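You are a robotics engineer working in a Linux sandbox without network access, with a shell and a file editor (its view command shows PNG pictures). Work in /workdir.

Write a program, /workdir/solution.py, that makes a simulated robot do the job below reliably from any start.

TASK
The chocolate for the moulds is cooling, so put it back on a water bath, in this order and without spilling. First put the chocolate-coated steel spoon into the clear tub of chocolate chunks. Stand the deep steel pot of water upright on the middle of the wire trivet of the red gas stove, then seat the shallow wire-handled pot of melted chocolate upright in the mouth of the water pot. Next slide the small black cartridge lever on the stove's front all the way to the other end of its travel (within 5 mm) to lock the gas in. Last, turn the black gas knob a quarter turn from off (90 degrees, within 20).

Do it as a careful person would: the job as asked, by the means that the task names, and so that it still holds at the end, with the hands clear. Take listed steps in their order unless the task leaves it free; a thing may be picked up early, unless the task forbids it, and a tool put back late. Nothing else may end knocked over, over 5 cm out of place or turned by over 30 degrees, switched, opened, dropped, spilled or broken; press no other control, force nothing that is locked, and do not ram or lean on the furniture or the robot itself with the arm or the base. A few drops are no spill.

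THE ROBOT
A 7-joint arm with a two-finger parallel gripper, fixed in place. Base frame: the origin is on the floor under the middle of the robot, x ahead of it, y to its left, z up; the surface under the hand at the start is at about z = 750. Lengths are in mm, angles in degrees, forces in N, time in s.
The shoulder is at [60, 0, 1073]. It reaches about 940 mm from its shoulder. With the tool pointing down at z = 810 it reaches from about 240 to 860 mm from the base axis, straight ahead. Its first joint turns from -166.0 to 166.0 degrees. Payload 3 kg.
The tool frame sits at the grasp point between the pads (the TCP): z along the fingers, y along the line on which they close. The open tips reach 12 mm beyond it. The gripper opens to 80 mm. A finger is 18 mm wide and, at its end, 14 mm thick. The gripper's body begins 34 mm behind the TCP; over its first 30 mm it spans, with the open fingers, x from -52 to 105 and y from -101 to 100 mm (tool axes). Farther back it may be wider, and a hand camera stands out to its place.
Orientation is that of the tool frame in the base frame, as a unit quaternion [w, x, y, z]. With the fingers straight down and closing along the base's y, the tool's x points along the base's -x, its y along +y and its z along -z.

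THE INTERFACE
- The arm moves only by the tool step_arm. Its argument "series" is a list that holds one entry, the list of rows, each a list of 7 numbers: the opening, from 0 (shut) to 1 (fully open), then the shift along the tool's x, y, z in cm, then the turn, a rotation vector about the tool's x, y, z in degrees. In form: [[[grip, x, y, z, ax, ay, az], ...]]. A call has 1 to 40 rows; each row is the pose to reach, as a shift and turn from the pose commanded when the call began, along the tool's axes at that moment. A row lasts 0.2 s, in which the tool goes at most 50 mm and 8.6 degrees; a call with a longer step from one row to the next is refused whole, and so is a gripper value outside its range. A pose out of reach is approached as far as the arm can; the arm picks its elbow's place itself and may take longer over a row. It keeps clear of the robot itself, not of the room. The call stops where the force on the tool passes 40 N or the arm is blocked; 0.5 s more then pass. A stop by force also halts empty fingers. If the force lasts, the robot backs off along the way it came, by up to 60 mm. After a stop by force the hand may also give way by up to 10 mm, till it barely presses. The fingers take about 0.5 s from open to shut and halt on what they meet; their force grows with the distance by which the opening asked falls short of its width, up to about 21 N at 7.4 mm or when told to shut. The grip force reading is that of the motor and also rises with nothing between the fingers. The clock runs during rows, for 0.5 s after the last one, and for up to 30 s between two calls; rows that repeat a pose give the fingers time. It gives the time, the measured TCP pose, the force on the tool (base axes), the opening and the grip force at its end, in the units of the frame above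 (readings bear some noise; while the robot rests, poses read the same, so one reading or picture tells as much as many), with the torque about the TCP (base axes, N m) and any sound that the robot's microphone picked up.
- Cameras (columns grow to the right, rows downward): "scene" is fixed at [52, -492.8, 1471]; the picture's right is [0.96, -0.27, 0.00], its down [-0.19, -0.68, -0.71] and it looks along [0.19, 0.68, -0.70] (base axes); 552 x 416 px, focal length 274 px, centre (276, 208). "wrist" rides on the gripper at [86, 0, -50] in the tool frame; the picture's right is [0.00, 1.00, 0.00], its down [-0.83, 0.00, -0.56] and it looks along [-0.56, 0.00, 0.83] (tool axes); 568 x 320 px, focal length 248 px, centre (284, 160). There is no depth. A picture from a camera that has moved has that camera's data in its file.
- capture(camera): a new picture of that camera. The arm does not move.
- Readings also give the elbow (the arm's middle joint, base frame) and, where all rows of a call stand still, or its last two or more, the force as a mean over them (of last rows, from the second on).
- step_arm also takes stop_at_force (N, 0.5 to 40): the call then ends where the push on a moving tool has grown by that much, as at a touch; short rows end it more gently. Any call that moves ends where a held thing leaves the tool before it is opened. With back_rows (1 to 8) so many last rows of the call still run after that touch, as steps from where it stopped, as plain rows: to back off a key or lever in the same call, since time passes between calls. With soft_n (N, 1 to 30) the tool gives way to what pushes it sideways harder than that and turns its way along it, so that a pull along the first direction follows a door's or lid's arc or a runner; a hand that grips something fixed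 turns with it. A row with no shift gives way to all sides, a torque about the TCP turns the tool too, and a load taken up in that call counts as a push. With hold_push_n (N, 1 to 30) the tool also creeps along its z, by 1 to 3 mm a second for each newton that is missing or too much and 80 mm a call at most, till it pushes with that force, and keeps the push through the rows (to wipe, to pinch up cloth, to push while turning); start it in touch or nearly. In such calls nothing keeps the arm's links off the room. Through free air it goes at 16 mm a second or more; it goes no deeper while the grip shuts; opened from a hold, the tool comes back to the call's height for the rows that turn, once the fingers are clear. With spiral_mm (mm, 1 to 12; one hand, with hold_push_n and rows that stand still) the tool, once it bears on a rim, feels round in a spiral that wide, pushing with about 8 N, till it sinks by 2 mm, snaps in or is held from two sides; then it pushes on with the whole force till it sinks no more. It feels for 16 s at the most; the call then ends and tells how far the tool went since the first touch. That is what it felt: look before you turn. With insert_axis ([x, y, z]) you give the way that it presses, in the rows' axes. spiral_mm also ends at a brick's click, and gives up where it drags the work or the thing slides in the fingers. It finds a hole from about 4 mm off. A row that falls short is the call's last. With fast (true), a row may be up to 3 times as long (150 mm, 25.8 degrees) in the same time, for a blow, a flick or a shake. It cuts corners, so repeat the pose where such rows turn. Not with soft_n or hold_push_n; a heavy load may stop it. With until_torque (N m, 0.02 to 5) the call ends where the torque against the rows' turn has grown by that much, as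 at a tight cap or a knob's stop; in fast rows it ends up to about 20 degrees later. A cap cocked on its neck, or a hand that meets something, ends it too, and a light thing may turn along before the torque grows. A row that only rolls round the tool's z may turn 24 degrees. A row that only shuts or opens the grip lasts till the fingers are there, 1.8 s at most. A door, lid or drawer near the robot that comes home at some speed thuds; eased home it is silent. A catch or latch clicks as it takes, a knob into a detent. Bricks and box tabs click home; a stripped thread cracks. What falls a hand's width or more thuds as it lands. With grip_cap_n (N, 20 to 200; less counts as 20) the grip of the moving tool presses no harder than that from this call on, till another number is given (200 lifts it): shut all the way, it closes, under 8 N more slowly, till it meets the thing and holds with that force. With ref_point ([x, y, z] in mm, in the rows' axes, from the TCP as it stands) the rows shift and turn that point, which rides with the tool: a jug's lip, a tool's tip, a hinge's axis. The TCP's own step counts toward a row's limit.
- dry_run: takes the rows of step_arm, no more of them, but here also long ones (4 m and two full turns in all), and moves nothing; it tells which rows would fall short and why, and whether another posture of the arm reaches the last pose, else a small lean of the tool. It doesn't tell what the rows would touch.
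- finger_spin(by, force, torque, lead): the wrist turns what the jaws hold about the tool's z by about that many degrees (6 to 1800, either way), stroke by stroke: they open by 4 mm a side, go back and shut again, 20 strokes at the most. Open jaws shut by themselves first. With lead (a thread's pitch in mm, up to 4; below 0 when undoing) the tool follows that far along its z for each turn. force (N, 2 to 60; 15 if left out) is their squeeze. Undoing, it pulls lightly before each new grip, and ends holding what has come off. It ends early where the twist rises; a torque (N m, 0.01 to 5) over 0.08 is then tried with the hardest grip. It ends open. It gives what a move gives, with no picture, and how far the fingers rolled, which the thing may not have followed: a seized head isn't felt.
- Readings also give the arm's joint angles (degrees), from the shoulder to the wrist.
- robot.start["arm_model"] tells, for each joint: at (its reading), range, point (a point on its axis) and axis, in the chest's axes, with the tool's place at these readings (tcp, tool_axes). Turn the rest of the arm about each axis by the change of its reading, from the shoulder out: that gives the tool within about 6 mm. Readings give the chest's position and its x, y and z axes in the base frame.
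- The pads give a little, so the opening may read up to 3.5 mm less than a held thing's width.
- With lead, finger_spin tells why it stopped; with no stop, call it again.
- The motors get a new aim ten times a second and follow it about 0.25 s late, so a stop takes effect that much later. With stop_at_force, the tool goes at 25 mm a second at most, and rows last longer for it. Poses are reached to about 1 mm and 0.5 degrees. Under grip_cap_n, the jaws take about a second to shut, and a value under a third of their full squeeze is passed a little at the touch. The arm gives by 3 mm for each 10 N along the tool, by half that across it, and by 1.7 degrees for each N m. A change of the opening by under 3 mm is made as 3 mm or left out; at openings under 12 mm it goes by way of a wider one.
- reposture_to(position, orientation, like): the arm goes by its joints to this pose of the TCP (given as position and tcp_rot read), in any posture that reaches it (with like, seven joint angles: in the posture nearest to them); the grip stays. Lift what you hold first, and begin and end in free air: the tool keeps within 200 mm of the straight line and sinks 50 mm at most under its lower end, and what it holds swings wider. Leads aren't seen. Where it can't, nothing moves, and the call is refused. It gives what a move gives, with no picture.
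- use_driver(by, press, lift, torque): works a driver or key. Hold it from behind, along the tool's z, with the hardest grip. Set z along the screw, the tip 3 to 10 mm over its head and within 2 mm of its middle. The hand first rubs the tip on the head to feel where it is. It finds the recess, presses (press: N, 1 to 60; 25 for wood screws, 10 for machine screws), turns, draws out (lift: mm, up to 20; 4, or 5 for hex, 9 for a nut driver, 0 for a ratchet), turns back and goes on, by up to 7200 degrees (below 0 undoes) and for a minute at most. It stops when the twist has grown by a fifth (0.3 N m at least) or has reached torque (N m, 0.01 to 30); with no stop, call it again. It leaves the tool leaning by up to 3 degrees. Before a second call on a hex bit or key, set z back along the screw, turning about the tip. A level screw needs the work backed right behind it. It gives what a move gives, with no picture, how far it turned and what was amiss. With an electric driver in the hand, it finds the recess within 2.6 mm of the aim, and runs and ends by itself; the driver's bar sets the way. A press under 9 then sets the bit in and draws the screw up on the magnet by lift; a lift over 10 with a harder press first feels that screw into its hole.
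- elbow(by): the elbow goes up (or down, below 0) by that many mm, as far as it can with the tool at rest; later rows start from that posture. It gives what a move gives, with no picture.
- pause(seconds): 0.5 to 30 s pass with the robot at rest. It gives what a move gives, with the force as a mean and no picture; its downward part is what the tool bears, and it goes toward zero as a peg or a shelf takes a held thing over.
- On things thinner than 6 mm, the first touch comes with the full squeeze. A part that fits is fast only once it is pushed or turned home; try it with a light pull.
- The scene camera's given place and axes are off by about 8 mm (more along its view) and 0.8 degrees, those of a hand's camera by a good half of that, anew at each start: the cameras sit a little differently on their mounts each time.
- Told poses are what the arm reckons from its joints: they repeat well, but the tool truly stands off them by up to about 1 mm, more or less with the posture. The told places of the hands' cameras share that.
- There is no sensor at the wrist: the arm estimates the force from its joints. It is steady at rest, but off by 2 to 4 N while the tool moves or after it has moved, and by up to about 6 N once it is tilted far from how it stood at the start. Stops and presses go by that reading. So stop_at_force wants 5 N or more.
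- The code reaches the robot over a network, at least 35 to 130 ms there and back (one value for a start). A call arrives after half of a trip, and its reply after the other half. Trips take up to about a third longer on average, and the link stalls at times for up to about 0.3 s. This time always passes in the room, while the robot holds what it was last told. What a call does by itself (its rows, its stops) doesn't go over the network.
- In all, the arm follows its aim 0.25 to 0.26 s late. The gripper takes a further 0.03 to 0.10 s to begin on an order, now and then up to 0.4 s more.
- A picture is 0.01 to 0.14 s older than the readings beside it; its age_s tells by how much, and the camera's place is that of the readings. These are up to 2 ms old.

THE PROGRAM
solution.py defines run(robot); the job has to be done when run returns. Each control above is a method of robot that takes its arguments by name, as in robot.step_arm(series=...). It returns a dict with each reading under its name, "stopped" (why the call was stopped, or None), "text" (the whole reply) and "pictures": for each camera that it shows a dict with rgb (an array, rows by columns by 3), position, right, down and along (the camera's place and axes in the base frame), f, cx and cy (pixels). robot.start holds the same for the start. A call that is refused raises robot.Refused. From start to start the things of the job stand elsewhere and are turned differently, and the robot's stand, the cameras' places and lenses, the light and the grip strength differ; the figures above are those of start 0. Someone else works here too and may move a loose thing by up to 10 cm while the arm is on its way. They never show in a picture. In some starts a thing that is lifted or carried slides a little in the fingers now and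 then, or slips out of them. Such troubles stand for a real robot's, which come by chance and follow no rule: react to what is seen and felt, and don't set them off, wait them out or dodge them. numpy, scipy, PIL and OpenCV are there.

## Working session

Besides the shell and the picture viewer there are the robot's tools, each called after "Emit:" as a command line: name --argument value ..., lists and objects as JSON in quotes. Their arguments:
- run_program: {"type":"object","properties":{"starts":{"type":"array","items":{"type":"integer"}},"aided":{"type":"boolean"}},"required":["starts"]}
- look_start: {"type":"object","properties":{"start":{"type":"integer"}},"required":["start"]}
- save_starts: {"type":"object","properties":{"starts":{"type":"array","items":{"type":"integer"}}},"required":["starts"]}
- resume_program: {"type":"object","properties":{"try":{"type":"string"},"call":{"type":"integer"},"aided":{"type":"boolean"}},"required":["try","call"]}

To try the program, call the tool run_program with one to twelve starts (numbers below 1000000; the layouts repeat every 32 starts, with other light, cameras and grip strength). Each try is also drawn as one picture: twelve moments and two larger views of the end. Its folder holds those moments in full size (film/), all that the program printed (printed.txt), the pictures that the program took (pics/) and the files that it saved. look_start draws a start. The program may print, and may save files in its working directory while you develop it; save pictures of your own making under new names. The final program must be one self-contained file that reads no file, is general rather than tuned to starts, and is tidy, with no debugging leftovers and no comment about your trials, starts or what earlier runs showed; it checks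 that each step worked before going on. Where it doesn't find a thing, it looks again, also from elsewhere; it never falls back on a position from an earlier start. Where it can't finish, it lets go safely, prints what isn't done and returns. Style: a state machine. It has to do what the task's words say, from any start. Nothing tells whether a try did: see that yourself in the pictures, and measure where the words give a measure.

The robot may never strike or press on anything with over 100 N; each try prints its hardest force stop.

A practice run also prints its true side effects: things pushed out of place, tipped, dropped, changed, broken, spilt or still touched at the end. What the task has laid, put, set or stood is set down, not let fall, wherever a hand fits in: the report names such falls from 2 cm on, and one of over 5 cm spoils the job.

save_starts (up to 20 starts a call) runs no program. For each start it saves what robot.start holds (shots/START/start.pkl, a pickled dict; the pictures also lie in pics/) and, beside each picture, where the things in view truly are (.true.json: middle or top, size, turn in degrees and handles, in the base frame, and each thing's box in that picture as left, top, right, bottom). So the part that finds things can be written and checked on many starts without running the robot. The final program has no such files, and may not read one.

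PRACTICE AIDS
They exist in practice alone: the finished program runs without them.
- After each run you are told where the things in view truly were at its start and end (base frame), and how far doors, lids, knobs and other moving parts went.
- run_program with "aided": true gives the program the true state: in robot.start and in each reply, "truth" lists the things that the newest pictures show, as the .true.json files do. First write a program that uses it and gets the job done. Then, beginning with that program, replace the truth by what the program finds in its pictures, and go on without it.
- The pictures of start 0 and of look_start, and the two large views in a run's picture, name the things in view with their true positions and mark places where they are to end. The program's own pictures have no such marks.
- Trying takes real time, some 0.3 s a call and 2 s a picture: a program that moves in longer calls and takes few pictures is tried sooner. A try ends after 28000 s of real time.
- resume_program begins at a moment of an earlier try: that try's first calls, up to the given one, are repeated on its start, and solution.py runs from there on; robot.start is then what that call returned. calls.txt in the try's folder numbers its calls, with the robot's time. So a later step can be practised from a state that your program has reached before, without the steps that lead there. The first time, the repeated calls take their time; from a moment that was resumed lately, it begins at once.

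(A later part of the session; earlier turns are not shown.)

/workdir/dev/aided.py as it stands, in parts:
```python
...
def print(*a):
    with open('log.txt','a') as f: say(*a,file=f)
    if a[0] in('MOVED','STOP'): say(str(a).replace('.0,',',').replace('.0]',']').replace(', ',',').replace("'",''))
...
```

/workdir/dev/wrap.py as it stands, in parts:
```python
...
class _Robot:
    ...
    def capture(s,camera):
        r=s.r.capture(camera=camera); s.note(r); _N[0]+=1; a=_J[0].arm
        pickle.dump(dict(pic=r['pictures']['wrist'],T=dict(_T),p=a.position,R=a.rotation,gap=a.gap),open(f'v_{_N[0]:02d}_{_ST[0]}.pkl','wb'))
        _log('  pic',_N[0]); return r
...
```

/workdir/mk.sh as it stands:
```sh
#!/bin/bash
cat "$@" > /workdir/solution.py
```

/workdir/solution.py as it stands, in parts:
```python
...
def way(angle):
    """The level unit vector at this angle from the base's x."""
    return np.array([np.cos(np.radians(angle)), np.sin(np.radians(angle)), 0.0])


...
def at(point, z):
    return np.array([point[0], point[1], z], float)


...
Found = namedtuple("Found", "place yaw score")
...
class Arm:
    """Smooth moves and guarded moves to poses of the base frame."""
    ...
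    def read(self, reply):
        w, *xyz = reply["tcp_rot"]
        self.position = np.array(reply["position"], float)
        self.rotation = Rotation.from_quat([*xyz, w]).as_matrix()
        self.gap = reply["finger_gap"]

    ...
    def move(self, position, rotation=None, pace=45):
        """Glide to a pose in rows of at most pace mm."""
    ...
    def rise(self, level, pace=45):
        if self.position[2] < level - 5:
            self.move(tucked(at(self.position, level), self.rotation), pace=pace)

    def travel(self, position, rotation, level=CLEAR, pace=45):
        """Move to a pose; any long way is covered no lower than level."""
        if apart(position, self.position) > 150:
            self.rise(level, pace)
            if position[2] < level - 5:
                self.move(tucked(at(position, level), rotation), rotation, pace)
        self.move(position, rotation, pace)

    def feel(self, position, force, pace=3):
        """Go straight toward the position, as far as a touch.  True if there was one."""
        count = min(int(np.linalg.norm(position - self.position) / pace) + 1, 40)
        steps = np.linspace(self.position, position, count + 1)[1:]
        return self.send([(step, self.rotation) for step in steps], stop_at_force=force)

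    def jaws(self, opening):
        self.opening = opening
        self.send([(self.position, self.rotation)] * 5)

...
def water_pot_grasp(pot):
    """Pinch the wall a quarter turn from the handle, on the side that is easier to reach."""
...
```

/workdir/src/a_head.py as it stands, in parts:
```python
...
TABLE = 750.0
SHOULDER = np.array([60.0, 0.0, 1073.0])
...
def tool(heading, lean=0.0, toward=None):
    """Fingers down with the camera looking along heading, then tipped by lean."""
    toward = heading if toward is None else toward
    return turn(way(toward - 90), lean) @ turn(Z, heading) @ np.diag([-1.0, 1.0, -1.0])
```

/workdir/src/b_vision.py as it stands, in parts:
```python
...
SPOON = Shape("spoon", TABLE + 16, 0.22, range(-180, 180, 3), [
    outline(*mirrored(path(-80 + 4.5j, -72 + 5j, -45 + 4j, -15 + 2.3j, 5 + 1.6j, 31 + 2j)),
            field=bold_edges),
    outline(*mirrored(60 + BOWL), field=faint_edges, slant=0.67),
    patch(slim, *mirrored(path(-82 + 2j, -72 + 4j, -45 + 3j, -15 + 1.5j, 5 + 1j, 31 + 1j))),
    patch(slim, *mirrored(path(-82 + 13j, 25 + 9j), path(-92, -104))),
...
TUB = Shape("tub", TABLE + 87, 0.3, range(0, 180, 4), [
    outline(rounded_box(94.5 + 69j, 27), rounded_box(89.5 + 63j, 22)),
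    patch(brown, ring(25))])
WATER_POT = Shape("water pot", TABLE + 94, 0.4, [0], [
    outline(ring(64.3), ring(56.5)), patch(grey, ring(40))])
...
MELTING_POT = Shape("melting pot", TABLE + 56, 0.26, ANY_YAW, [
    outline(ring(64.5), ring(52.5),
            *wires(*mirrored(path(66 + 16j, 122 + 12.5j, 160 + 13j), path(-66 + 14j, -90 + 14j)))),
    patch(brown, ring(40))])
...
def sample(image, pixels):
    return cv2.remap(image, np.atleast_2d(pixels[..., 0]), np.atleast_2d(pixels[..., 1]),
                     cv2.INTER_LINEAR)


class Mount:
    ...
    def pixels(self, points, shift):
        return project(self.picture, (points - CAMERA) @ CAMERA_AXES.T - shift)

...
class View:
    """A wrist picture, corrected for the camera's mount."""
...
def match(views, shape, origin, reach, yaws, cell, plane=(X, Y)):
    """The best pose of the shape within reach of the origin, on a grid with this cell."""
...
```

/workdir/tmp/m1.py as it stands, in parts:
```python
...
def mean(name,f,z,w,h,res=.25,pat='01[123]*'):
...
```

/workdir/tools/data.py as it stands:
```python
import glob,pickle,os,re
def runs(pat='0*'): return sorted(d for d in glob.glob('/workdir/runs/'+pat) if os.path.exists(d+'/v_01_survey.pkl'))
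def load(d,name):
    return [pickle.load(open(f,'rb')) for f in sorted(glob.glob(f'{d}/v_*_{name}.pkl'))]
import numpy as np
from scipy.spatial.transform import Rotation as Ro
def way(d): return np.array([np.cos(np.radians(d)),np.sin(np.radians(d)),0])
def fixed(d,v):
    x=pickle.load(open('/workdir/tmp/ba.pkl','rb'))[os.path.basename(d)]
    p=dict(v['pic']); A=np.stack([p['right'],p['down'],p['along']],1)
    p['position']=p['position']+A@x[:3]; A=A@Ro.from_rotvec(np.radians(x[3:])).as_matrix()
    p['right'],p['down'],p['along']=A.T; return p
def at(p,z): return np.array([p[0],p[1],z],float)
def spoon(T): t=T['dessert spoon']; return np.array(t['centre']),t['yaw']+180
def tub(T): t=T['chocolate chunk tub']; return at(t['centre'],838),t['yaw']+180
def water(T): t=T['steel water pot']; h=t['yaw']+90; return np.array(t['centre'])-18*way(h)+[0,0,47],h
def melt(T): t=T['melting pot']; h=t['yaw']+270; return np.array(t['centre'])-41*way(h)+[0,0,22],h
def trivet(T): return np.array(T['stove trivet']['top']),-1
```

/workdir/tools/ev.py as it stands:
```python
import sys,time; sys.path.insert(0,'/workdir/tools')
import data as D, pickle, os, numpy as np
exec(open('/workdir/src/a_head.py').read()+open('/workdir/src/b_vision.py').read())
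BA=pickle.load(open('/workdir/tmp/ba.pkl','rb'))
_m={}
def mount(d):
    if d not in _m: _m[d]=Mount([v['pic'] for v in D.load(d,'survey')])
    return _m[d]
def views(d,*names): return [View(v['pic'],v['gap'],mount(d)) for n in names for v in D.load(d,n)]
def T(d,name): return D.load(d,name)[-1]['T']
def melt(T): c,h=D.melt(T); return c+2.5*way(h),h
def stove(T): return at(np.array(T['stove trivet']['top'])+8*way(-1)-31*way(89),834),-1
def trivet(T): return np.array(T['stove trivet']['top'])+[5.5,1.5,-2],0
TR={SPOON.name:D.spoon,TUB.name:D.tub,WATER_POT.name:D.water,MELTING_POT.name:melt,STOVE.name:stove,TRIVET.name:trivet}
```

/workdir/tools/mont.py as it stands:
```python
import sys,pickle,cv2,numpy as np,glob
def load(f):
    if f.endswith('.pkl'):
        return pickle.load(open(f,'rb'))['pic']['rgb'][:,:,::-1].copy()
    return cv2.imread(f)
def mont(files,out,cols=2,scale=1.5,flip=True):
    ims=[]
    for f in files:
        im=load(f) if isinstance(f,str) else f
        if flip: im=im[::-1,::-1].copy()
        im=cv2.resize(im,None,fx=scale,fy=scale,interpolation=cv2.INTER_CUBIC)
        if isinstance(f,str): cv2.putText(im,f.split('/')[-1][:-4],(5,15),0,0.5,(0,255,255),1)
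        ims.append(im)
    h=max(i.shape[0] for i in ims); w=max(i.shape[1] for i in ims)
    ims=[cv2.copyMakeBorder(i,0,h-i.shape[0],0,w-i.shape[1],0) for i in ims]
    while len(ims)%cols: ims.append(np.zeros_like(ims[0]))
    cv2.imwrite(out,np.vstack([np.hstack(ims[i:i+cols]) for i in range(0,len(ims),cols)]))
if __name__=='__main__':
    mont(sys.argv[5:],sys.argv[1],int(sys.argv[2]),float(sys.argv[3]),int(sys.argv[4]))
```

```bash
cd /workdir && cat > dev/lift.py <<'EOF'

def run(robot):
    import pickle
    arm = Arm(robot)
    orig = robot.step_arm; T = {}
    def note(r):
        for t in r.get('truth') or []: T[t['name']] = t
    note(robot.start)
    class R:
        Refused = robot.Refused
        def step_arm(s, **kw):
            r = orig(**kw); note(r); s.r = r
            return r
    arm.robot = rb = R()
    def pot():
        t = T['steel water pot']; h = t['yaw'] + 90
        return Found(np.array(t['centre']) - 18 * way(h) + [0, 0, 47], h, 1)
    robot.reposture_to(position=[340, 76, 1150], orientation=[0, 0, 1, 0], like=[15, -43, 0, 144, 0, 89, 0])
    arm.read(orig(series=[[[1, 0, 0, 0, 0, 0, 0]]]))
    for trial in range(3):
        out = []
        try:
            g = water_pot_grasp(pot()); p = g.position - (DEPTH - 20) * Z
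            arm.opening = 44
            arm.travel(p + 65 * Z, g.rotation)
            g = water_pot_grasp(pot()); p = g.position - (DEPTH - 20) * Z
            arm.move(p + 65 * Z, g.rotation)
            arm.feel(p, 8); arm.jaws(0); z0 = arm.position[2]
            out.append(f'z0 {z0} gf {rb.r["gripper_force"]} gap {arm.gap}')
            for k in range(13):
                arm.move(at(p, z0 + 10 * (k + 1)), pace=5)
                t = T['steel water pot']; off = t['centre'][2] - arm.position[2]
                if k == 0: off0 = off; out.append(f'off {off:.0f} tilt {t["tilt"]}')
                if abs(off - off0) > 3:
                    out.append(f'SLID at {arm.position[2]-z0:.0f}: by {off0-off:.0f} tilt {t["tilt"]}'); off0 = off
                    if t['tilt'] > 8: break
            arm.feel(at(p, z0 - 5), 6)
        except Setback as e:
            out.append(f'{arm.position[2]-z0:.0f} {str(e)[:70]}')
        arm.jaws(44); arm.rise(arm.position[2] + 65, 12)
        print(' | '.join(out))
EOF
(cat src/*.py; echo DEPTH=28; cat dev/lift.py) > solution.py
```

```text
(no output)
```

Emit:
run_program --starts '[2042,2045,3001,3002,3003,3004]' --aided true

```text
start 2042: the program ran to its end; ended at 131 s after 66 calls; force stops 0; side effects: none; picture: runs/021_start2042/film.png
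truly, at the start (base frame, mm): dessert spoon middle [628.0, -201.0, 764.0], turned -89.0 degrees; chocolate chunk tub middle [844.0, 46.0, 794.0], turned -84.0 degrees; steel water pot middle [354.0, -462.0, 797.0], turned 34.0 degrees; stove trivet top [806.0, -299.0, 865.0], turned -90.0 degrees; melting pot middle [588.0, 93.0, 784.0], turned -100.0 degrees; water bath top [364.0, -478.0, 790.0], turned 56.0 degrees; cartridge lever middle [669.0, -463.0, 818.0], slid to 0.0 (shut 0.0, open 34.0); gas knob middle [669.0, -407.0, 798.0], turned to 0.0 degrees (shut 0.0, open 170.0); chopping board middle [608.0, -375.0, 754.0], turned -93.0 degrees
truly, at the end (base frame, mm): dessert spoon middle [628.0, -201.0, 764.0], turned -89.0 degrees; chocolate chunk tub middle [844.0, 46.0, 794.0], turned -84.0 degrees; steel water pot middle [347.0, -464.0, 797.0], turned 32.0 degrees; stove trivet top [806.0, -299.0, 865.0], turned -90.0 degrees; melting pot middle [588.0, 93.0, 784.0], turned -100.0 degrees; water bath top [357.0, -480.0, 790.0], turned 54.0 degrees; cartridge lever middle [669.0, -463.0, 818.0], slid to 0.0 (shut 0.0, open 34.0); gas knob middle [669.0, -407.0, 798.0], turned to 0.0 degrees (shut 0.0, open 170.0); chopping board middle [608.0, -375.0, 754.0], turned -93.0 degrees; foil wrapper middle [668.0, -627.0, 751.0], its own corners [[619.0, -619.0, 751.0], [647.0, -672.0, 751.0], [717.0, -635.0, 750.0], [689.0, -582.0, 751.0]], 100% lying open; foil wrapper middle [671.0, -633.0, 751.0], its own corners [[621.0, -637.0, 751.0], [661.0, -682.0, 751.0], [721.0, -629.0, 751.0], [681.0, -584.0, 751.0]], 100% lying open; foil wrapper middle [674.0, -635.0, 751.0], its own corners [[624.0, -633.0, 751.0], [658.0, -682.0, 751.0], [724.0, -637.0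, 751.0], [690.0, -588.0, 751.0]], 100% lying open; label sheet middle [703.0, -666.0, 750.0], its own corners [[501.0, -522.0, 750.0], [507.0, -819.0, 751.0], [905.0, -810.0, 750.0], [899.0, -513.0, 750.0]], 100% lying open
truly, parts that move: cartridge lever slides from 0 (shut) to 34 (open) mm: 0 at the start, 0 to 0 on the way, 0 at the end; gas knob turns from 0 (shut) to 170 (open) degrees: 0 at the start, 0 to 0 on the way, 0 at the end; cartridge cover turns from 0 (shut) to 100 (open) degrees: -0 at the start, -0 to -0 on the way, -0 at the end
z0 817.7 gf 42.9 gap 4.9 | off -23 tilt 3 | SLID at 100: by 3 tilt 3
z0 817.3 gf 43.1 gap 4.9 | off -22 tilt 3
z0 817.3 gf 43.3 gap 4.9 | off -22 tilt 4

start 2045: the program ran to its end; ended at 128 s after 63 calls; force stops 0; side effects: none; picture: runs/021_start2045/film.png
truly, at the start (base frame, mm): dessert spoon middle [628.0, -201.0, 764.0], turned -89.0 degrees; chocolate chunk tub middle [844.0, 46.0, 794.0], turned -84.0 degrees; steel water pot middle [331.0, -393.0, 797.0], turned 46.0 degrees; stove trivet top [806.0, -299.0, 865.0], turned -90.0 degrees; melting pot middle [588.0, 93.0, 784.0], turned -100.0 degrees; water bath top [344.0, -406.0, 790.0], turned 68.0 degrees; cartridge lever middle [669.0, -463.0, 818.0], slid to 0.0 (shut 0.0, open 34.0); gas knob middle [669.0, -407.0, 798.0], turned to 0.0 degrees (shut 0.0, open 170.0); filled mould middle [589.0, -75.0, 753.0], turned 2.0 degrees
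truly, at the end (base frame, mm): dessert spoon middle [628.0, -201.0, 764.0], turned -89.0 degrees; chocolate chunk tub middle [844.0, 46.0, 794.0], turned -84.0 degrees; steel water pot middle [312.0, -409.0, 797.0], turned 48.0 degrees; stove trivet top [806.0, -299.0, 865.0], turned -90.0 degrees; melting pot middle [588.0, 93.0, 784.0], turned -100.0 degrees; water bath top [326.0, -421.0, 790.0], turned 70.0 degrees; gas knob middle [669.0, -407.0, 798.0], turned to 0.0 degrees (shut 0.0, open 170.0); chopping board middle [608.0, -375.0, 754.0], turned -93.0 degrees; foil wrapper middle [668.0, -627.0, 751.0], its own corners [[619.0, -619.0, 751.0], [647.0, -672.0, 751.0], [717.0, -635.0, 750.0], [689.0, -582.0, 751.0]], 100% lying open; foil wrapper middle [674.0, -635.0, 751.0], its own corners [[624.0, -633.0, 751.0], [658.0, -682.0, 751.0], [724.0, -637.0, 751.0], [690.0, -588.0, 751.0]], 100% lying open
truly, parts that move: cartridge lever slides from 0 (shut) to 34 (open) mm: 0 at the start, 0 to 0 on the way, 0 at the end; gas knob turns from 0 (shut) to 170 (open) degrees: 0 at the start, 0 to 0 on the way, 0 at the end
z0 816.5 gf 34.9 gap 5.1 | off -23 tilt 5
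z0 817.2 gf 34.6 gap 5.1 | off -24 tilt 5
z0 816.8 gf 35.2 gap 5.1 | off -23 tilt 5

start 3001: the program ran to its end; ended at 109 s after 57 calls; force stops 0; side effects: none; picture: runs/021_start3001/film.png
truly, at the start (base frame, mm): dessert spoon middle [628.0, -1.0, 764.0], turned -89.0 degrees; chocolate chunk tub middle [844.0, 246.0, 794.0], turned -84.0 degrees; steel water pot middle [385.0, -316.0, 797.0], turned 64.0 degrees; stove trivet top [806.0, -99.0, 865.0], turned -90.0 degrees; melting pot middle [588.0, 293.0, 784.0], turned -100.0 degrees; water bath top [402.0, -324.0, 790.0], turned 86.0 degrees; cartridge lever middle [669.0, -263.0, 818.0], slid to 0.0 (shut 0.0, open 34.0); gas knob middle [669.0, -207.0, 798.0], turned to 0.0 degrees (shut 0.0, open 170.0)
truly, at the end (base frame, mm): dessert spoon middle [628.0, -1.0, 764.0], turned -89.0 degrees; chocolate chunk tub middle [844.0, 246.0, 794.0], turned -84.0 degrees; steel water pot middle [377.0, -334.0, 797.0], turned 67.0 degrees; stove trivet top [806.0, -99.0, 865.0], turned -90.0 degrees; melting pot middle [588.0, 293.0, 784.0], turned -100.0 degrees; water bath top [394.0, -341.0, 790.0], turned 89.0 degrees; gas knob middle [669.0, -207.0, 798.0], turned to 0.0 degrees (shut 0.0, open 170.0); foil wrapper middle [668.0, -427.0, 751.0], its own corners [[619.0, -419.0, 751.0], [647.0, -472.0, 751.0], [717.0, -435.0, 750.0], [689.0, -382.0, 751.0]], 100% lying open; foil wrapper middle [671.0, -433.0, 751.0], its own corners [[621.0, -437.0, 751.0], [661.0, -482.0, 751.0], [721.0, -429.0, 751.0], [681.0, -384.0, 751.0]], 100% lying open; foil wrapper middle [674.0, -435.0, 751.0], its own corners [[624.0, -433.0, 751.0], [658.0, -482.0, 751.0], [724.0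, -437.0, 751.0], [690.0, -388.0, 751.0]], 100% lying open; chopping board middle [608.0, -175.0, 754.0], turned -93.0 degrees; label sheet middle [703.0, -466.0, 750.0], its own corners [[501.0, -322.0, 750.0], [507.0, -619.0, 751.0], [905.0, -610.0, 750.0], [899.0, -313.0, 750.0]], 100% lying open; label strip middle [602.0, -662.0, 751.0], its own corners [[550.0, -631.0, 750.0], [554.0, -699.0, 750.0], [654.0, -693.0, 750.0], [650.0, -625.0, 750.0]], 100% lying open; gold pouch middle [738.0, -552.0, 751.0], its own corners [[667.0, -521.0, 750.0], [681.0, -606.0, 751.0], [809.0, -583.0, 751.0], [795.0, -498.0, 751.0]], 100% lying open; gold pouch middle [741.0, -560.0, 751.0], its own corners [[668.0, -532.0, 751.0], [686.0, -616.0, 751.0], [814.0, -589.0, 750.0], [796.0, -504.0, 751.0]], 100% lying open; gold pouch middle [745.0, -572.0, 752.0], its own corners [[671.0, -549.0, 752.0], [694.0, -631.0, 751.0], [819.0, -595.0, 750.0], [796.0, -513.0, 751.0]], 100% lying open
truly, parts that move: cartridge lever slides from 0 (shut) to 34 (open) mm: 0 at the start, 0 to 0 on the way, 0 at the end; gas knob turns from 0 (shut) to 170 (open) degrees: 0 at the start, 0 to 0 on the way, 0 at the end
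z0 816.5 gf 21.4 gap 5.4 | off -23 tilt 4
z0 816.9 gf 21.5 gap 5.3 | off -23 tilt 5 | SLID at 60: by 38 tilt 12
z0 816.2 gf 20.7 gap 5.3 | off -23 tilt 5

start 3002: the program ran to its end; ended at 128 s after 66 calls; force stops 0; side effects: none; picture: runs/021_start3002/film.png
truly, at the start (base frame, mm): dessert spoon middle [628.0, -201.0, 764.0], turned -89.0 degrees; chocolate chunk tub middle [844.0, 45.0, 794.0], turned -85.0 degrees; steel water pot middle [354.0, -463.0, 797.0], turned 34.0 degrees; stove trivet top [806.0, -299.0, 865.0], turned -90.0 degrees; melting pot middle [588.0, 92.0, 784.0], turned -100.0 degrees; water bath top [364.0, -478.0, 790.0], turned 56.0 degrees; cartridge lever middle [669.0, -463.0, 818.0], slid to 0.0 (shut 0.0, open 34.0); gas knob middle [669.0, -407.0, 798.0], turned to 0.0 degrees (shut 0.0, open 170.0)
truly, at the end (base frame, mm): dessert spoon middle [628.0, -201.0, 764.0], turned -89.0 degrees; chocolate chunk tub middle [844.0, 45.0, 794.0], turned -85.0 degrees; steel water pot middle [359.0, -457.0, 797.0], turned 32.0 degrees; stove trivet top [806.0, -299.0, 865.0], turned -90.0 degrees; melting pot middle [588.0, 92.0, 784.0], turned -100.0 degrees; water bath top [369.0, -473.0, 790.0], turned 54.0 degrees; cartridge lever middle [669.0, -463.0, 818.0], slid to 0.0 (shut 0.0, open 34.0); gas knob middle [669.0, -407.0, 798.0], turned to 0.0 degrees (shut 0.0, open 170.0); chopping board middle [608.0, -375.0, 754.0], turned -93.0 degrees; foil wrapper middle [668.0, -627.0, 751.0], its own corners [[618.0, -619.0, 751.0], [647.0, -672.0, 751.0], [717.0, -635.0, 750.0], [689.0, -582.0, 751.0]], 100% lying open; foil wrapper middle [674.0, -635.0, 751.0], its own corners [[624.0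, -633.0, 751.0], [657.0, -682.0, 751.0], [724.0, -638.0, 751.0], [690.0, -588.0, 751.0]], 100% lying open; label sheet middle [703.0, -666.0, 750.0], its own corners [[501.0, -522.0, 750.0], [507.0, -819.0, 751.0], [905.0, -810.0, 750.0], [899.0, -514.0, 750.0]], 100% lying open; cartridge cover middle [816.0, -460.0, 832.0], turned to -0.0 degrees (shut 0.0, open 100.0); portable gas stove middle [810.0, -328.0, 806.0], turned -91.0 degrees; wire trivet middle [812.0, -291.0, 853.0], turned -90.0 degrees; filled mould middle [589.0, -75.0, 753.0], turned 2.0 degrees
truly, parts that move: cartridge lever slides from 0 (shut) to 34 (open) mm: 0 at the start, 0 to 0 on the way, 0 at the end; gas knob turns from 0 (shut) to 170 (open) degrees: 0 at the start, 0 to 0 on the way, 0 at the end; cartridge cover turns from 0 (shut) to 100 (open) degrees: -0 at the start, -0 to -0 on the way, -0 at the end
z0 817.2 gf 37.9 gap 5.0 | off -22 tilt 4
z0 817.5 gf 37.9 gap 5.0 | off -23 tilt 3
z0 817.4 gf 37.8 gap 5.0 | off -22 tilt 3

start 3003: the program ran to its end; ended at 127 s after 63 calls; force stops 0; side effects: none; picture: runs/021_start3003/film.png
truly, at the start (base frame, mm): dessert spoon middle [678.0, -151.0, 764.0], turned -89.0 degrees; chocolate chunk tub middle [894.0, 96.0, 794.0], turned -84.0 degrees; steel water pot middle [328.0, -190.0, 797.0], turned -23.0 degrees; stove trivet top [856.0, -249.0, 865.0], turned -90.0 degrees; melting pot middle [638.0, 143.0, 784.0], turned -100.0 degrees; water bath top [321.0, -207.0, 790.0], turned -1.0 degrees; cartridge lever middle [719.0, -413.0, 818.0], slid to 0.0 (shut 0.0, open 34.0); gas knob middle [719.0, -357.0, 798.0], turned to 0.0 degrees (shut 0.0, open 170.0)
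truly, at the end (base frame, mm): dessert spoon middle [678.0, -151.0, 764.0], turned -89.0 degrees; chocolate chunk tub middle [894.0, 96.0, 794.0], turned -84.0 degrees; steel water pot middle [350.0, -196.0, 797.0], turned -23.0 degrees; stove trivet top [856.0, -249.0, 865.0], turned -90.0 degrees; melting pot middle [638.0, 143.0, 784.0], turned -100.0 degrees; water bath top [343.0, -213.0, 790.0], turned -1.0 degrees; cartridge lever middle [719.0, -413.0, 818.0], slid to 0.0 (shut 0.0, open 34.0); gas knob middle [719.0, -357.0, 798.0], turned to 0.0 degrees (shut 0.0, open 170.0); chopping board middle [658.0, -325.0, 754.0], turned -93.0 degrees; filled mould middle [639.0, -25.0, 753.0], turned 2.0 degrees
truly, parts that move: cartridge lever slides from 0 (shut) to 34 (open) mm: 0 at the start, 0 to 0 on the way, 0 at the end; gas knob turns from 0 (shut) to 170 (open) degrees: 0 at the start, 0 to 0 on the way, 0 at the end
z0 816.1 gf 21.0 gap 5.3 | off -24 tilt 4
z0 815.9 gf 21.0 gap 5.3 | off -24 tilt 5 | SLID at 100: by 4 tilt 5
z0 815.9 gf 20.8 gap 5.3 | off -23 tilt 5

start 3004: the program ran to its end; ended at 121 s after 63 calls; force stops 0; side effects: none; picture: runs/021_start3004/film.png
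truly, at the start (base frame, mm): dessert spoon middle [628.0, 49.0, 764.0], turned -89.0 degrees; chocolate chunk tub middle [844.0, 295.0, 794.0], turned -85.0 degrees; steel water pot middle [330.0, -138.0, 797.0], turned -31.0 degrees; stove trivet top [806.0, -49.0, 865.0], turned -90.0 degrees; melting pot middle [589.0, 342.0, 784.0], turned -100.0 degrees; water bath top [320.0, -154.0, 790.0], turned -9.0 degrees; cartridge lever middle [669.0, -213.0, 818.0], slid to 0.0 (shut 0.0, open 34.0); gas knob middle [669.0, -157.0, 798.0], turned to 0.0 degrees (shut 0.0, open 170.0)
truly, at the end (base frame, mm): dessert spoon middle [628.0, 49.0, 764.0], turned -89.0 degrees; chocolate chunk tub middle [844.0, 295.0, 794.0], turned -85.0 degrees; steel water pot middle [351.0, -148.0, 797.0], turned -32.0 degrees; stove trivet top [806.0, -49.0, 865.0], turned -90.0 degrees; melting pot middle [589.0, 342.0, 784.0], turned -100.0 degrees; water bath top [341.0, -164.0, 790.0], turned -10.0 degrees; cartridge lever middle [669.0, -213.0, 818.0], slid to 0.0 (shut 0.0, open 34.0); gas knob middle [669.0, -157.0, 798.0], turned to 0.0 degrees (shut 0.0, open 170.0); chopping board middle [608.0, -125.0, 754.0], turned -93.0 degrees; foil wrapper middle [668.0, -377.0, 751.0], its own corners [[619.0, -369.0, 751.0], [647.0, -422.0, 751.0], [717.0, -385.0, 750.0], [689.0, -332.0, 751.0]], 100% lying open; foil wrapper middle [671.0, -383.0, 751.0], its own corners [[621.0, -387.0, 751.0], [660.0, -432.0, 751.0], [721.0, -380.0, 751.0], [681.0, -334.0, 751.0]], 100% lying open; foil wrapper middle [674.0, -385.0, 751.0], its own corners [[624.0, -383.0, 751.0], [658.0, -432.0, 751.0], [724.0, -388.0, 751.0], [690.0, -338.0, 751.0]], 100% lying open; label sheet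 middle [703.0, -416.0, 750.0], its own corners [[501.0, -272.0, 750.0], [507.0, -569.0, 751.0], [905.0, -560.0, 750.0], [899.0, -264.0, 750.0]], 100% lying open; filled mould middle [589.0, 175.0, 753.0], turned 2.0 degrees; cartridge cover middle [817.0, -210.0, 832.0], turned to -0.0 degrees (shut 0.0, open 100.0); portable gas stove middle [810.0, -78.0, 806.0], turned -91.0 degrees
truly, parts that move: cartridge lever slides from 0 (shut) to 34 (open) mm: 0 at the start, 0 to 0 on the way, 0 at the end; gas knob turns from 0 (shut) to 170 (open) degrees: 0 at the start, 0 to 0 on the way, 0 at the end; cartridge cover turns from 0 (shut) to 100 (open) degrees: -0 at the start, -0 to -0 on the way, -0 at the end
z0 816.3 gf 33.5 gap 5.2 | off -24 tilt 5
z0 816.0 gf 33.2 gap 5.2 | off -24 tilt 5
z0 815.7 gf 33.3 gap 5.2 | off -23 tilt 5
```

```bash
cd /workdir && cat > dev/lift.py <<'EOF'

def run(robot):
    import pickle
    arm = Arm(robot)
    orig = robot.step_arm; T = {}
    def note(r):
        for t in r.get('truth') or []: T[t['name']] = t
    note(robot.start)
    class R:
        Refused = robot.Refused
        def step_arm(s, **kw):
            r = orig(**kw); note(r); s.r = r
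            return r
    arm.robot = rb = R(); N = [0]
    def snap(tag):
        N[0] += 1
        pickle.dump(dict(pic=robot.capture(camera='wrist')['pictures']['wrist'], p=arm.position, R=arm.rotation, gap=arm.gap, T=dict(T)), open(f'v_{N[0]:02d}_{tag}.pkl', 'wb'))
    def pot():
        t = T['steel water pot']; h = t['yaw'] + 90
        return Found(np.array(t['centre']) - 18 * way(h) + [0, 0, 47], h, 1)
    robot.reposture_to(position=[340, 76, 1150], orientation=[0, 0, 1, 0], like=[15, -43, 0, 144, 0, 89, 0])
    arm.read(orig(series=[[[1, 0, 0, 0, 0, 0, 0]]]))
    for k, (a, r, l) in enumerate(((15, 290, -10), (-35, 290, -10), (0, 500, -6))):
        arm.travel(at(SHOULDER + r * way(a), TABLE + 400), tool(a, l)); snap('survey')
    for depth, lifts in ((30, (0, 12, 60, 120)), (22, (12, 90)), (14, (12, 50)), (6, (12, 30)), (-3, (12, 24))):
        out = []
        try:
            g = water_pot_grasp(pot()); p = g.position - (depth - 20) * Z
            arm.opening = 44
            arm.travel(p + 65 * Z, g.rotation)
            g = water_pot_grasp(pot()); p = g.position - (depth - 20) * Z
            arm.move(p + 65 * Z, g.rotation)
            arm.feel(p, 8); arm.jaws(0); z0 = arm.position[2]
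            out.append(f'z0 {z0} f {rb.r["contact_force"]} gap {arm.gap}')
            for k in lifts:
                arm.move(at(p, z0 + k), pace=8)
                t = T['steel water pot']; off = t['centre'][2] - arm.position[2]
                out.append(f'off {off:.0f} tilt {t["tilt"]}'); snap('held')
            arm.feel(at(p, z0 - 5), 6)
        except Setback as e:
            out.append(f'{arm.position[2]-z0:.0f} {str(e)[:70]}')
        arm.jaws(44); arm.rise(arm.position[2] + 65, 12)
        print(' | '.join(out))
EOF
./mk.sh src/*.py dev/lift.py
```

```text
(no output)
```

Emit:
run_program --starts '[3005,3006]' --aided true

```text
start 3005: the program ran to its end; ended at 134 s after 73 calls; force stops 0; side effects: none; picture: runs/022_start3005/film.png
truly, at the start (base frame, mm): dessert spoon middle [628.0, -201.0, 764.0], turned -89.0 degrees; chocolate chunk tub middle [844.0, 45.0, 794.0], turned -85.0 degrees; steel water pot middle [331.0, -393.0, 797.0], turned 46.0 degrees; stove trivet top [806.0, -299.0, 865.0], turned -90.0 degrees; melting pot middle [588.0, 92.0, 784.0], turned -100.0 degrees; water bath top [344.0, -406.0, 790.0], turned 68.0 degrees; cartridge lever middle [669.0, -463.0, 818.0], slid to 0.0 (shut 0.0, open 34.0); gas knob middle [669.0, -407.0, 798.0], turned to 0.0 degrees (shut 0.0, open 170.0); chopping board middle [608.0, -375.0, 754.0], turned -93.0 degrees
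truly, at the end (base frame, mm): dessert spoon middle [628.0, -201.0, 764.0], turned -89.0 degrees; chocolate chunk tub middle [844.0, 45.0, 794.0], turned -85.0 degrees; steel water pot middle [304.0, -416.0, 797.0], turned 53.0 degrees; stove trivet top [806.0, -299.0, 865.0], turned -90.0 degrees; melting pot middle [588.0, 92.0, 784.0], turned -100.0 degrees; water bath top [319.0, -427.0, 790.0], turned 75.0 degrees; gas knob middle [669.0, -407.0, 798.0], turned to 0.0 degrees (shut 0.0, open 170.0); chopping board middle [608.0, -375.0, 754.0], turned -93.0 degrees; foil wrapper middle [668.0, -627.0, 751.0], its own corners [[618.0, -619.0, 751.0], [647.0, -672.0, 751.0], [717.0, -635.0, 750.0], [689.0, -582.0, 751.0]], 100% lying open
truly, parts that move: cartridge lever slides from 0 (shut) to 34 (open) mm: 0 at the start, 0 to 0 on the way, 0 at the end; gas knob turns from 0 (shut) to 170 (open) degrees: 0 at the start, 0 to 0 on the way, 0 at the end
z0 815.1 f [1.8, 1.0, 2.5] gap 4.8 | off -17 tilt 1 | off -19 tilt 3 | off -19 tilt 3 | off -19 tilt 3
z0 823.7 f [-0.4, -0.2, 2.3] gap 4.8 | off -28 tilt 3 | off -27 tilt 3
z0 831.7 f [1.7, -0.3, 1.2] gap 4.8 | off -37 tilt 3 | off -36 tilt 3
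z0 839.1 f [-0.5, -0.3, 3.1] gap 4.8 | off -44 tilt 3 | off -43 tilt 3
z0 848.0 f [0.3, -0.9, 0.7] gap 4.4 | off -55 tilt 5 | off -55 tilt 5

start 3006: the program ran to its end; ended at 129 s after 67 calls; force stops 0; side effects: none; picture: runs/022_start3006/film.png
truly, at the start (base frame, mm): dessert spoon middle [628.0, 99.0, 764.0], turned -89.0 degrees; chocolate chunk tub middle [844.0, 345.0, 794.0], turned -85.0 degrees; steel water pot middle [429.0, 77.0, 797.0], turned -157.0 degrees; stove trivet top [806.0, 1.0, 865.0], turned -90.0 degrees; melting pot middle [589.0, 392.0, 784.0], turned -100.0 degrees; water bath top [422.0, 94.0, 790.0], turned -135.0 degrees; cartridge lever middle [669.0, -163.0, 818.0], slid to 0.0 (shut 0.0, open 34.0); gas knob middle [669.0, -107.0, 798.0], turned to 0.0 degrees (shut 0.0, open 170.0)
truly, at the end (base frame, mm): dessert spoon middle [628.0, 99.0, 764.0], turned -89.0 degrees; chocolate chunk tub middle [844.0, 345.0, 794.0], turned -85.0 degrees; steel water pot middle [464.0, 89.0, 797.0], turned -154.0 degrees; stove trivet top [806.0, 1.0, 865.0], turned -90.0 degrees; melting pot middle [589.0, 392.0, 784.0], turned -100.0 degrees; water bath top [456.0, 105.0, 790.0], turned -132.0 degrees; cartridge lever middle [669.0, -163.0, 818.0], slid to 0.0 (shut 0.0, open 34.0); gas knob middle [669.0, -107.0, 798.0], turned to 0.0 degrees (shut 0.0, open 170.0); filled mould middle [589.0, 225.0, 753.0], turned 2.0 degrees; chopping board middle [608.0, -75.0, 754.0], turned -93.0 degrees; wire trivet middle [812.0, 9.0, 853.0], turned -90.0 degrees; filled mould middle [727.0, 334.0, 753.0], turned 4.0 degrees; portable gas stove middle [810.0, -28.0, 806.0], turned -91.0 degrees;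 chocolate slab middle [814.0, 351.0, 816.0], turned -85.0 degrees; chocolate slab middle [820.0, 344.0, 791.0], turned -85.0 degrees; chocolate slab middle [848.0, 308.0, 766.0], turned -85.0 degrees
truly, parts that move: cartridge lever slides from 0 (shut) to 34 (open) mm: 0 at the start, 0 to 0 on the way, 0 at the end; gas knob turns from 0 (shut) to 170 (open) degrees: 0 at the start, 0 to 0 on the way, 0 at the end; cartridge cover turns from 0 (shut) to 100 (open) degrees: -0 at the start, -0 to -0 on the way, -0 at the end
z0 815.1 f [-1.1, 1.0, 0.4] gap 4.8 | off -18 tilt 1 | off -21 tilt 4 | off -21 tilt 4 | off -21 tilt 4
z0 822.4 f [0.0, 0.7, 1.6] gap 4.8 | off -28 tilt 4 | off -28 tilt 4
z0 831.4 f [-0.8, -0.3, 1.5] gap 4.8 | off -38 tilt 5 | off -38 tilt 5
z0 839.9 f [-2.1, 0.2, 1.5] gap 4.6 | off -45 tilt 4 | off -46 tilt 4
z0 847.5 f [0.7, 0.8, -0.6] gap 4.4 | off -54 tilt 5 | off -55 tilt 5
```

```bash
cd /workdir && python3 tools/mont.py tmp/m.png 3 0.8 1 runs/022_start3005/v_{05,07,08,10,12,14}_held.pkl runs/022_start3006/v_{05,07,08,10,12,14}_held.pkl
```

```text
(no output)
```

View /workdir/tmp/m.png

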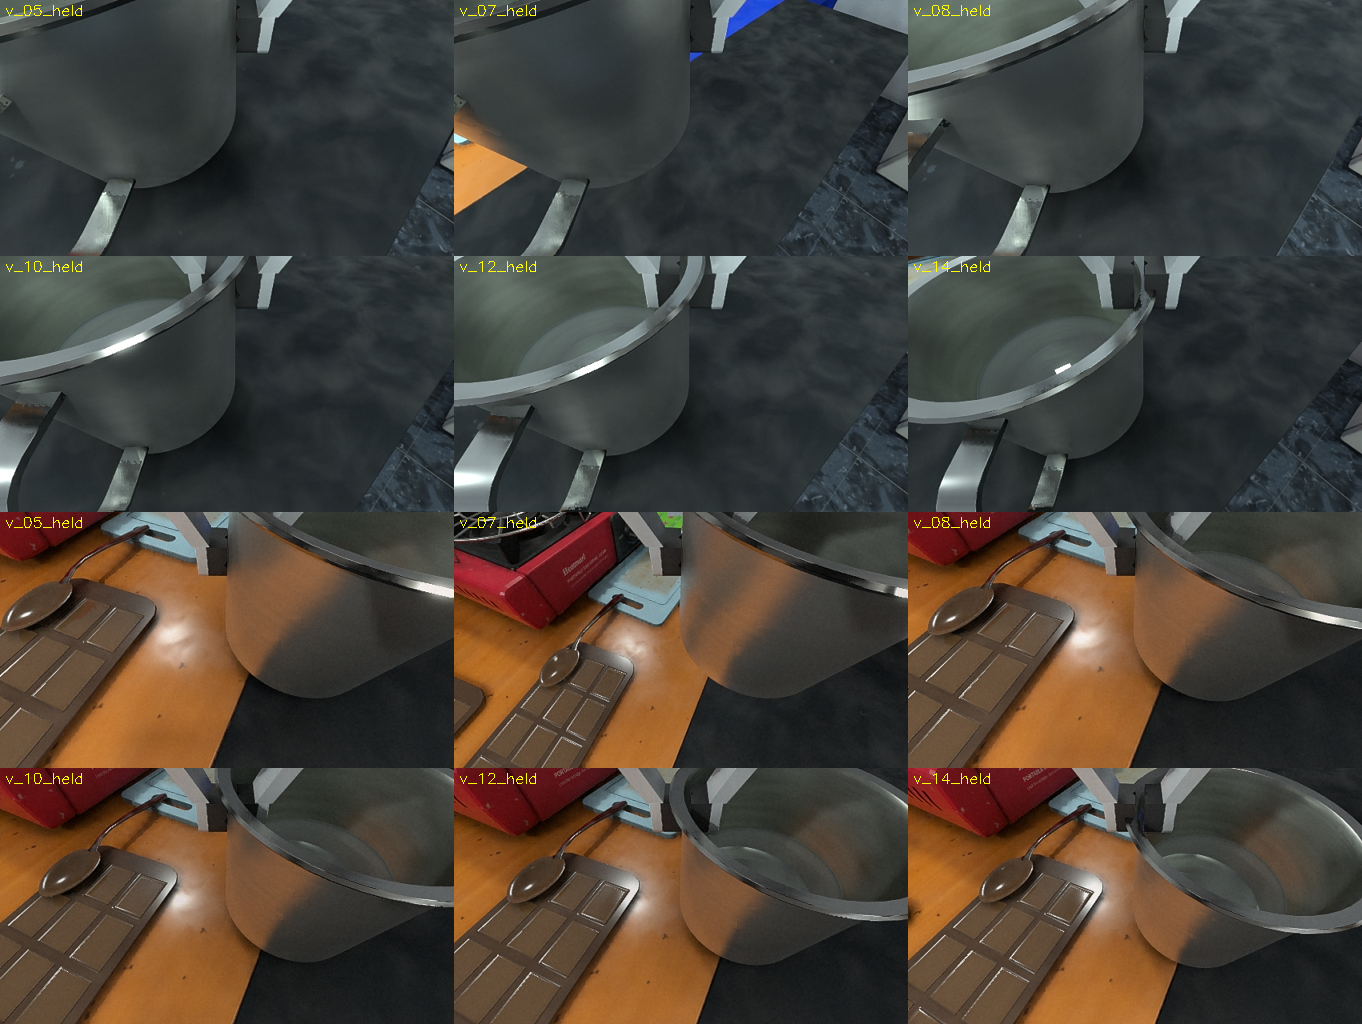

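```bash
cd /workdir && cat > tmp/t20.py <<'EOF'
exec(open('/workdir/tools/ev.py').read())
def contrast(m,pic,gap):
    tone=cv2.GaussianBlur(np.log(pic['rgb'].astype(np.float32).mean(2)+20),(0,0),1)
    edge = np.concatenate([np.linspace(a, b, 12) for a, b, _ in m.PAD_EDGES])+[0,gap/2-40,0]
    outward = np.repeat([0.5 * np.array(side) for _, _, side in m.PAD_EDGES], 12, 0)
    out=[]
    for s in (1,-1):
        for k in (1,2):
            st=sample(tone,m.pixels((edge+k*outward)*[1,s,1],m.shift))-sample(tone,m.pixels((edge-k*outward)*[1,s,1],m.shift))
            if k==2: out.append(np.tanh(st).reshape(4,12).mean(1).round(2).tolist())
    return out
for d in D.runs('022*'):
    m=mount(d); print(d,m.shift.round(1),m.contrast)
    for v in D.load(d,'held'):
        print(round(v['T']['steel water pot']['centre'][2]-v['p'][2]),v['gap'],np.round(np.array(contrast(m,v['pic'],v['gap']),float),2).tolist())
EOF
python3 tmp/t20.py; grep -n "water pot\|pic\|SETBACK" runs/017_start2044/log.txt | sed -n 20,45p; python3 tools/mont.py tmp/m.png 2 1 1 runs/017_start2044/v_{17,18,19,20}_*.pkl
```

```text
/workdir/runs/022_start3005 [ 1.9 -2.5  5.3] 0.3384043276309967
-17 4.8 [[-0.01, -0.03, -0.01, 0.0], [0.77, 0.52, 0.09, 0.0]]
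-19 4.4 [[-0.01, -0.02, -0.01, 0.0], [0.77, 0.54, 0.26, 0.0]]
-19 4.4 [[-0.01, 0.01, -0.01, 0.0], [0.77, 0.56, 0.15, 0.0]]
-19 4.4 [[0.01, 0.03, -0.01, 0.0], [0.77, 0.52, 0.44, 0.0]]
-28 4.4 [[-0.03, -0.04, -0.01, 0.0], [0.78, 0.56, 0.23, 0.0]]
-27 4.4 [[-0.01, -0.03, -0.01, 0.0], [0.77, 0.52, 0.25, 0.0]]
-37 4.4 [[0.14, 0.48, 0.01, 0.0], [0.77, 0.57, 0.2, 0.0]]
-36 4.4 [[0.13, 0.49, 0.01, 0.0], [0.77, 0.56, 0.11, 0.0]]
-44 4.4 [[0.56, 0.47, 0.04, 0.0], [0.78, 0.65, 0.14, 0.0]]
-43 4.4 [[0.57, 0.47, 0.03, 0.0], [0.78, 0.66, 0.05, 0.0]]
-55 4.4 [[0.66, 0.44, 0.57, 0.0], [0.78, 0.57, -0.05, 0.0]]
-55 4.4 [[0.66, 0.43, 0.55, 0.0], [0.78, 0.57, -0.1, 0.0]]
/workdir/runs/022_start3006 [ 2.4 -1.5 -7. ] 0.2649681270122528
-18 4.8 [[0.67, 0.19, 0.69, 0.34], [0.01, 0.01, 0.01, 0.01]]
-21 4.4 [[0.65, 0.22, 0.7, 0.58], [-0.0, -0.01, 0.01, 0.01]]
-21 4.4 [[0.64, 0.2, 0.63, 0.5], [-0.01, -0.01, 0.01, 0.0]]
-21 4.4 [[0.65, 0.16, 0.79, 0.42], [0.0, 0.0, 0.02, 0.0]]
-28 4.4 [[0.65, 0.19, 0.68, 0.54], [0.04, -0.13, 0.02, -0.05]]
-28 4.4 [[0.66, 0.1, 0.8, 0.53], [0.01, -0.06, 0.01, -0.04]]
-38 4.4 [[0.64, 0.15, 0.64, 0.16], [0.28, 0.84, -0.06, 0.15]]
-38 4.4 [[0.65, 0.09, 0.78, 0.14], [0.28, 0.86, -0.05, 0.16]]
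-45 4.2 [[0.65, 0.41, 0.57, 0.14], [0.74, 0.78, 0.31, -0.02]]
-46 4.4 [[0.69, 0.4, 0.83, 0.15], [0.75, 0.79, 0.32, -0.02]]
-54 4.4 [[0.68, 0.39, 0.55, 0.45], [0.77, 0.8, 0.38, 0.24]]
-55 4.4 [[0.68, 0.4, 0.57, 0.37], [0.76, 0.8, 0.39, 0.24]]
80:    match water pot 2 reach 8 [321,-154,844] 0.0 0.49
81:    match water pot's handle 2 reach 2 [319,-156,835] 60.0 0.46
83:  pic 19
84:    match water pot 1 reach 8 [321,-155,844] 60.0 0.35
86:  pic 20
88:  pic 21
89:    match water pot 2 reach 8 [321,-154,844] 0.0 0.47
90:    match water pot's handle 2 reach 2 [319,-155,835] 60.0 0.45
92:  pic 22
93:    match water pot 1 reach 8 [321,-155,844] 60.0 0.35
95:  pic 23
97:  pic 24
98:    match water pot 2 reach 8 [320,-154,844] 0.0 0.48
99:    match water pot's handle 2 reach 2 [319,-155,835] 60.0 0.46
101:  pic 25
102:    match water pot 1 reach 8 [320,-156,844] 60.0 0.34
104:  pic 26
106:  pic 27
107:    match water pot 2 reach 8 [321,-154,844] 0.0 0.48
108:    match water pot's handle 2 reach 2 [319,-156,835] 60.0 0.45
109:SETBACK the water pot is not where it seemed to be
114:  pic 28
116:  pic 29
120:  pic 30
122:  pic 31
123:    match water pot 2 reach 8 [321,-154,844] 0.0 0.48
```

View /workdir/tmp/m.png

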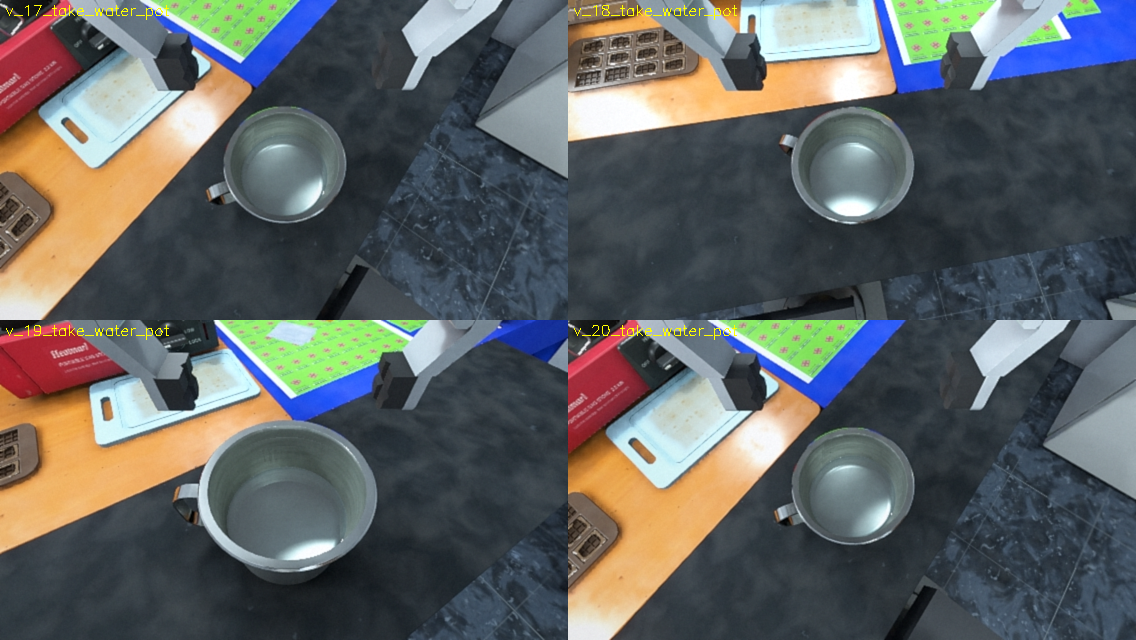

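```bash
cd /workdir && cat > tmp/t21.py <<'EOF'
exec(open('/workdir/tools/ev.py').read())
import glob
for d in D.runs('01[47]*'):
    out=[]
    for name,shape,idx in (('take_spoon',SPOON,2),('lay_spoon',TUB,0),('take_water_pot',WATER_POT,4),('take_melting_pot',MELTING_POT,2)):
        vs=D.load(d,name)
        if len(vs)<=idx: continue
        v=vs[idx]; view=View(v['pic'],v['gap'],mount(d)); c,h=TR[shape.name](v['T']); c=at(c,shape.height)
        def sc(p,dy=0):
            yaws=h+dy+(np.arange(-4,4.1,1) if len(shape.yaws)>1 else np.zeros(1))
            return match([view],shape,p,8,yaws,shape.cell).score
        bad=max(sc(c+r*way(a)) for r in (18,30,50,90) for a in range(0,360,45))
        out.append(f'{shape.name} {sc(c):.2f}/{bad:.2f}')
    print(d[-13:],' | '.join(out))
EOF
python3 tmp/t21.py
```

```text
014_start2001 spoon 0.39/0.28 | tub 0.49/0.36 | water pot 0.67/0.28 | melting pot 0.49/0.28
017_start2026 
017_start2027 spoon 0.41/0.28 | tub 0.61/0.36 | water pot 0.65/0.29 | melting pot 0.54/0.31
017_start2042 spoon 0.39/0.29 | tub 0.47/0.38 | water pot 0.56/0.28 | melting pot 0.50/0.34
017_start2043 spoon 0.40/0.31 | tub 0.43/0.35 | water pot 0.54/0.27 | melting pot 0.51/0.28
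017_start2044 spoon 0.34/0.26 | tub 0.37/0.32 | water pot 0.35/0.27
017_start2045 spoon 0.39/0.28 | tub 0.55/0.36 | water pot 0.59/0.27 | melting pot 0.56/0.31
```

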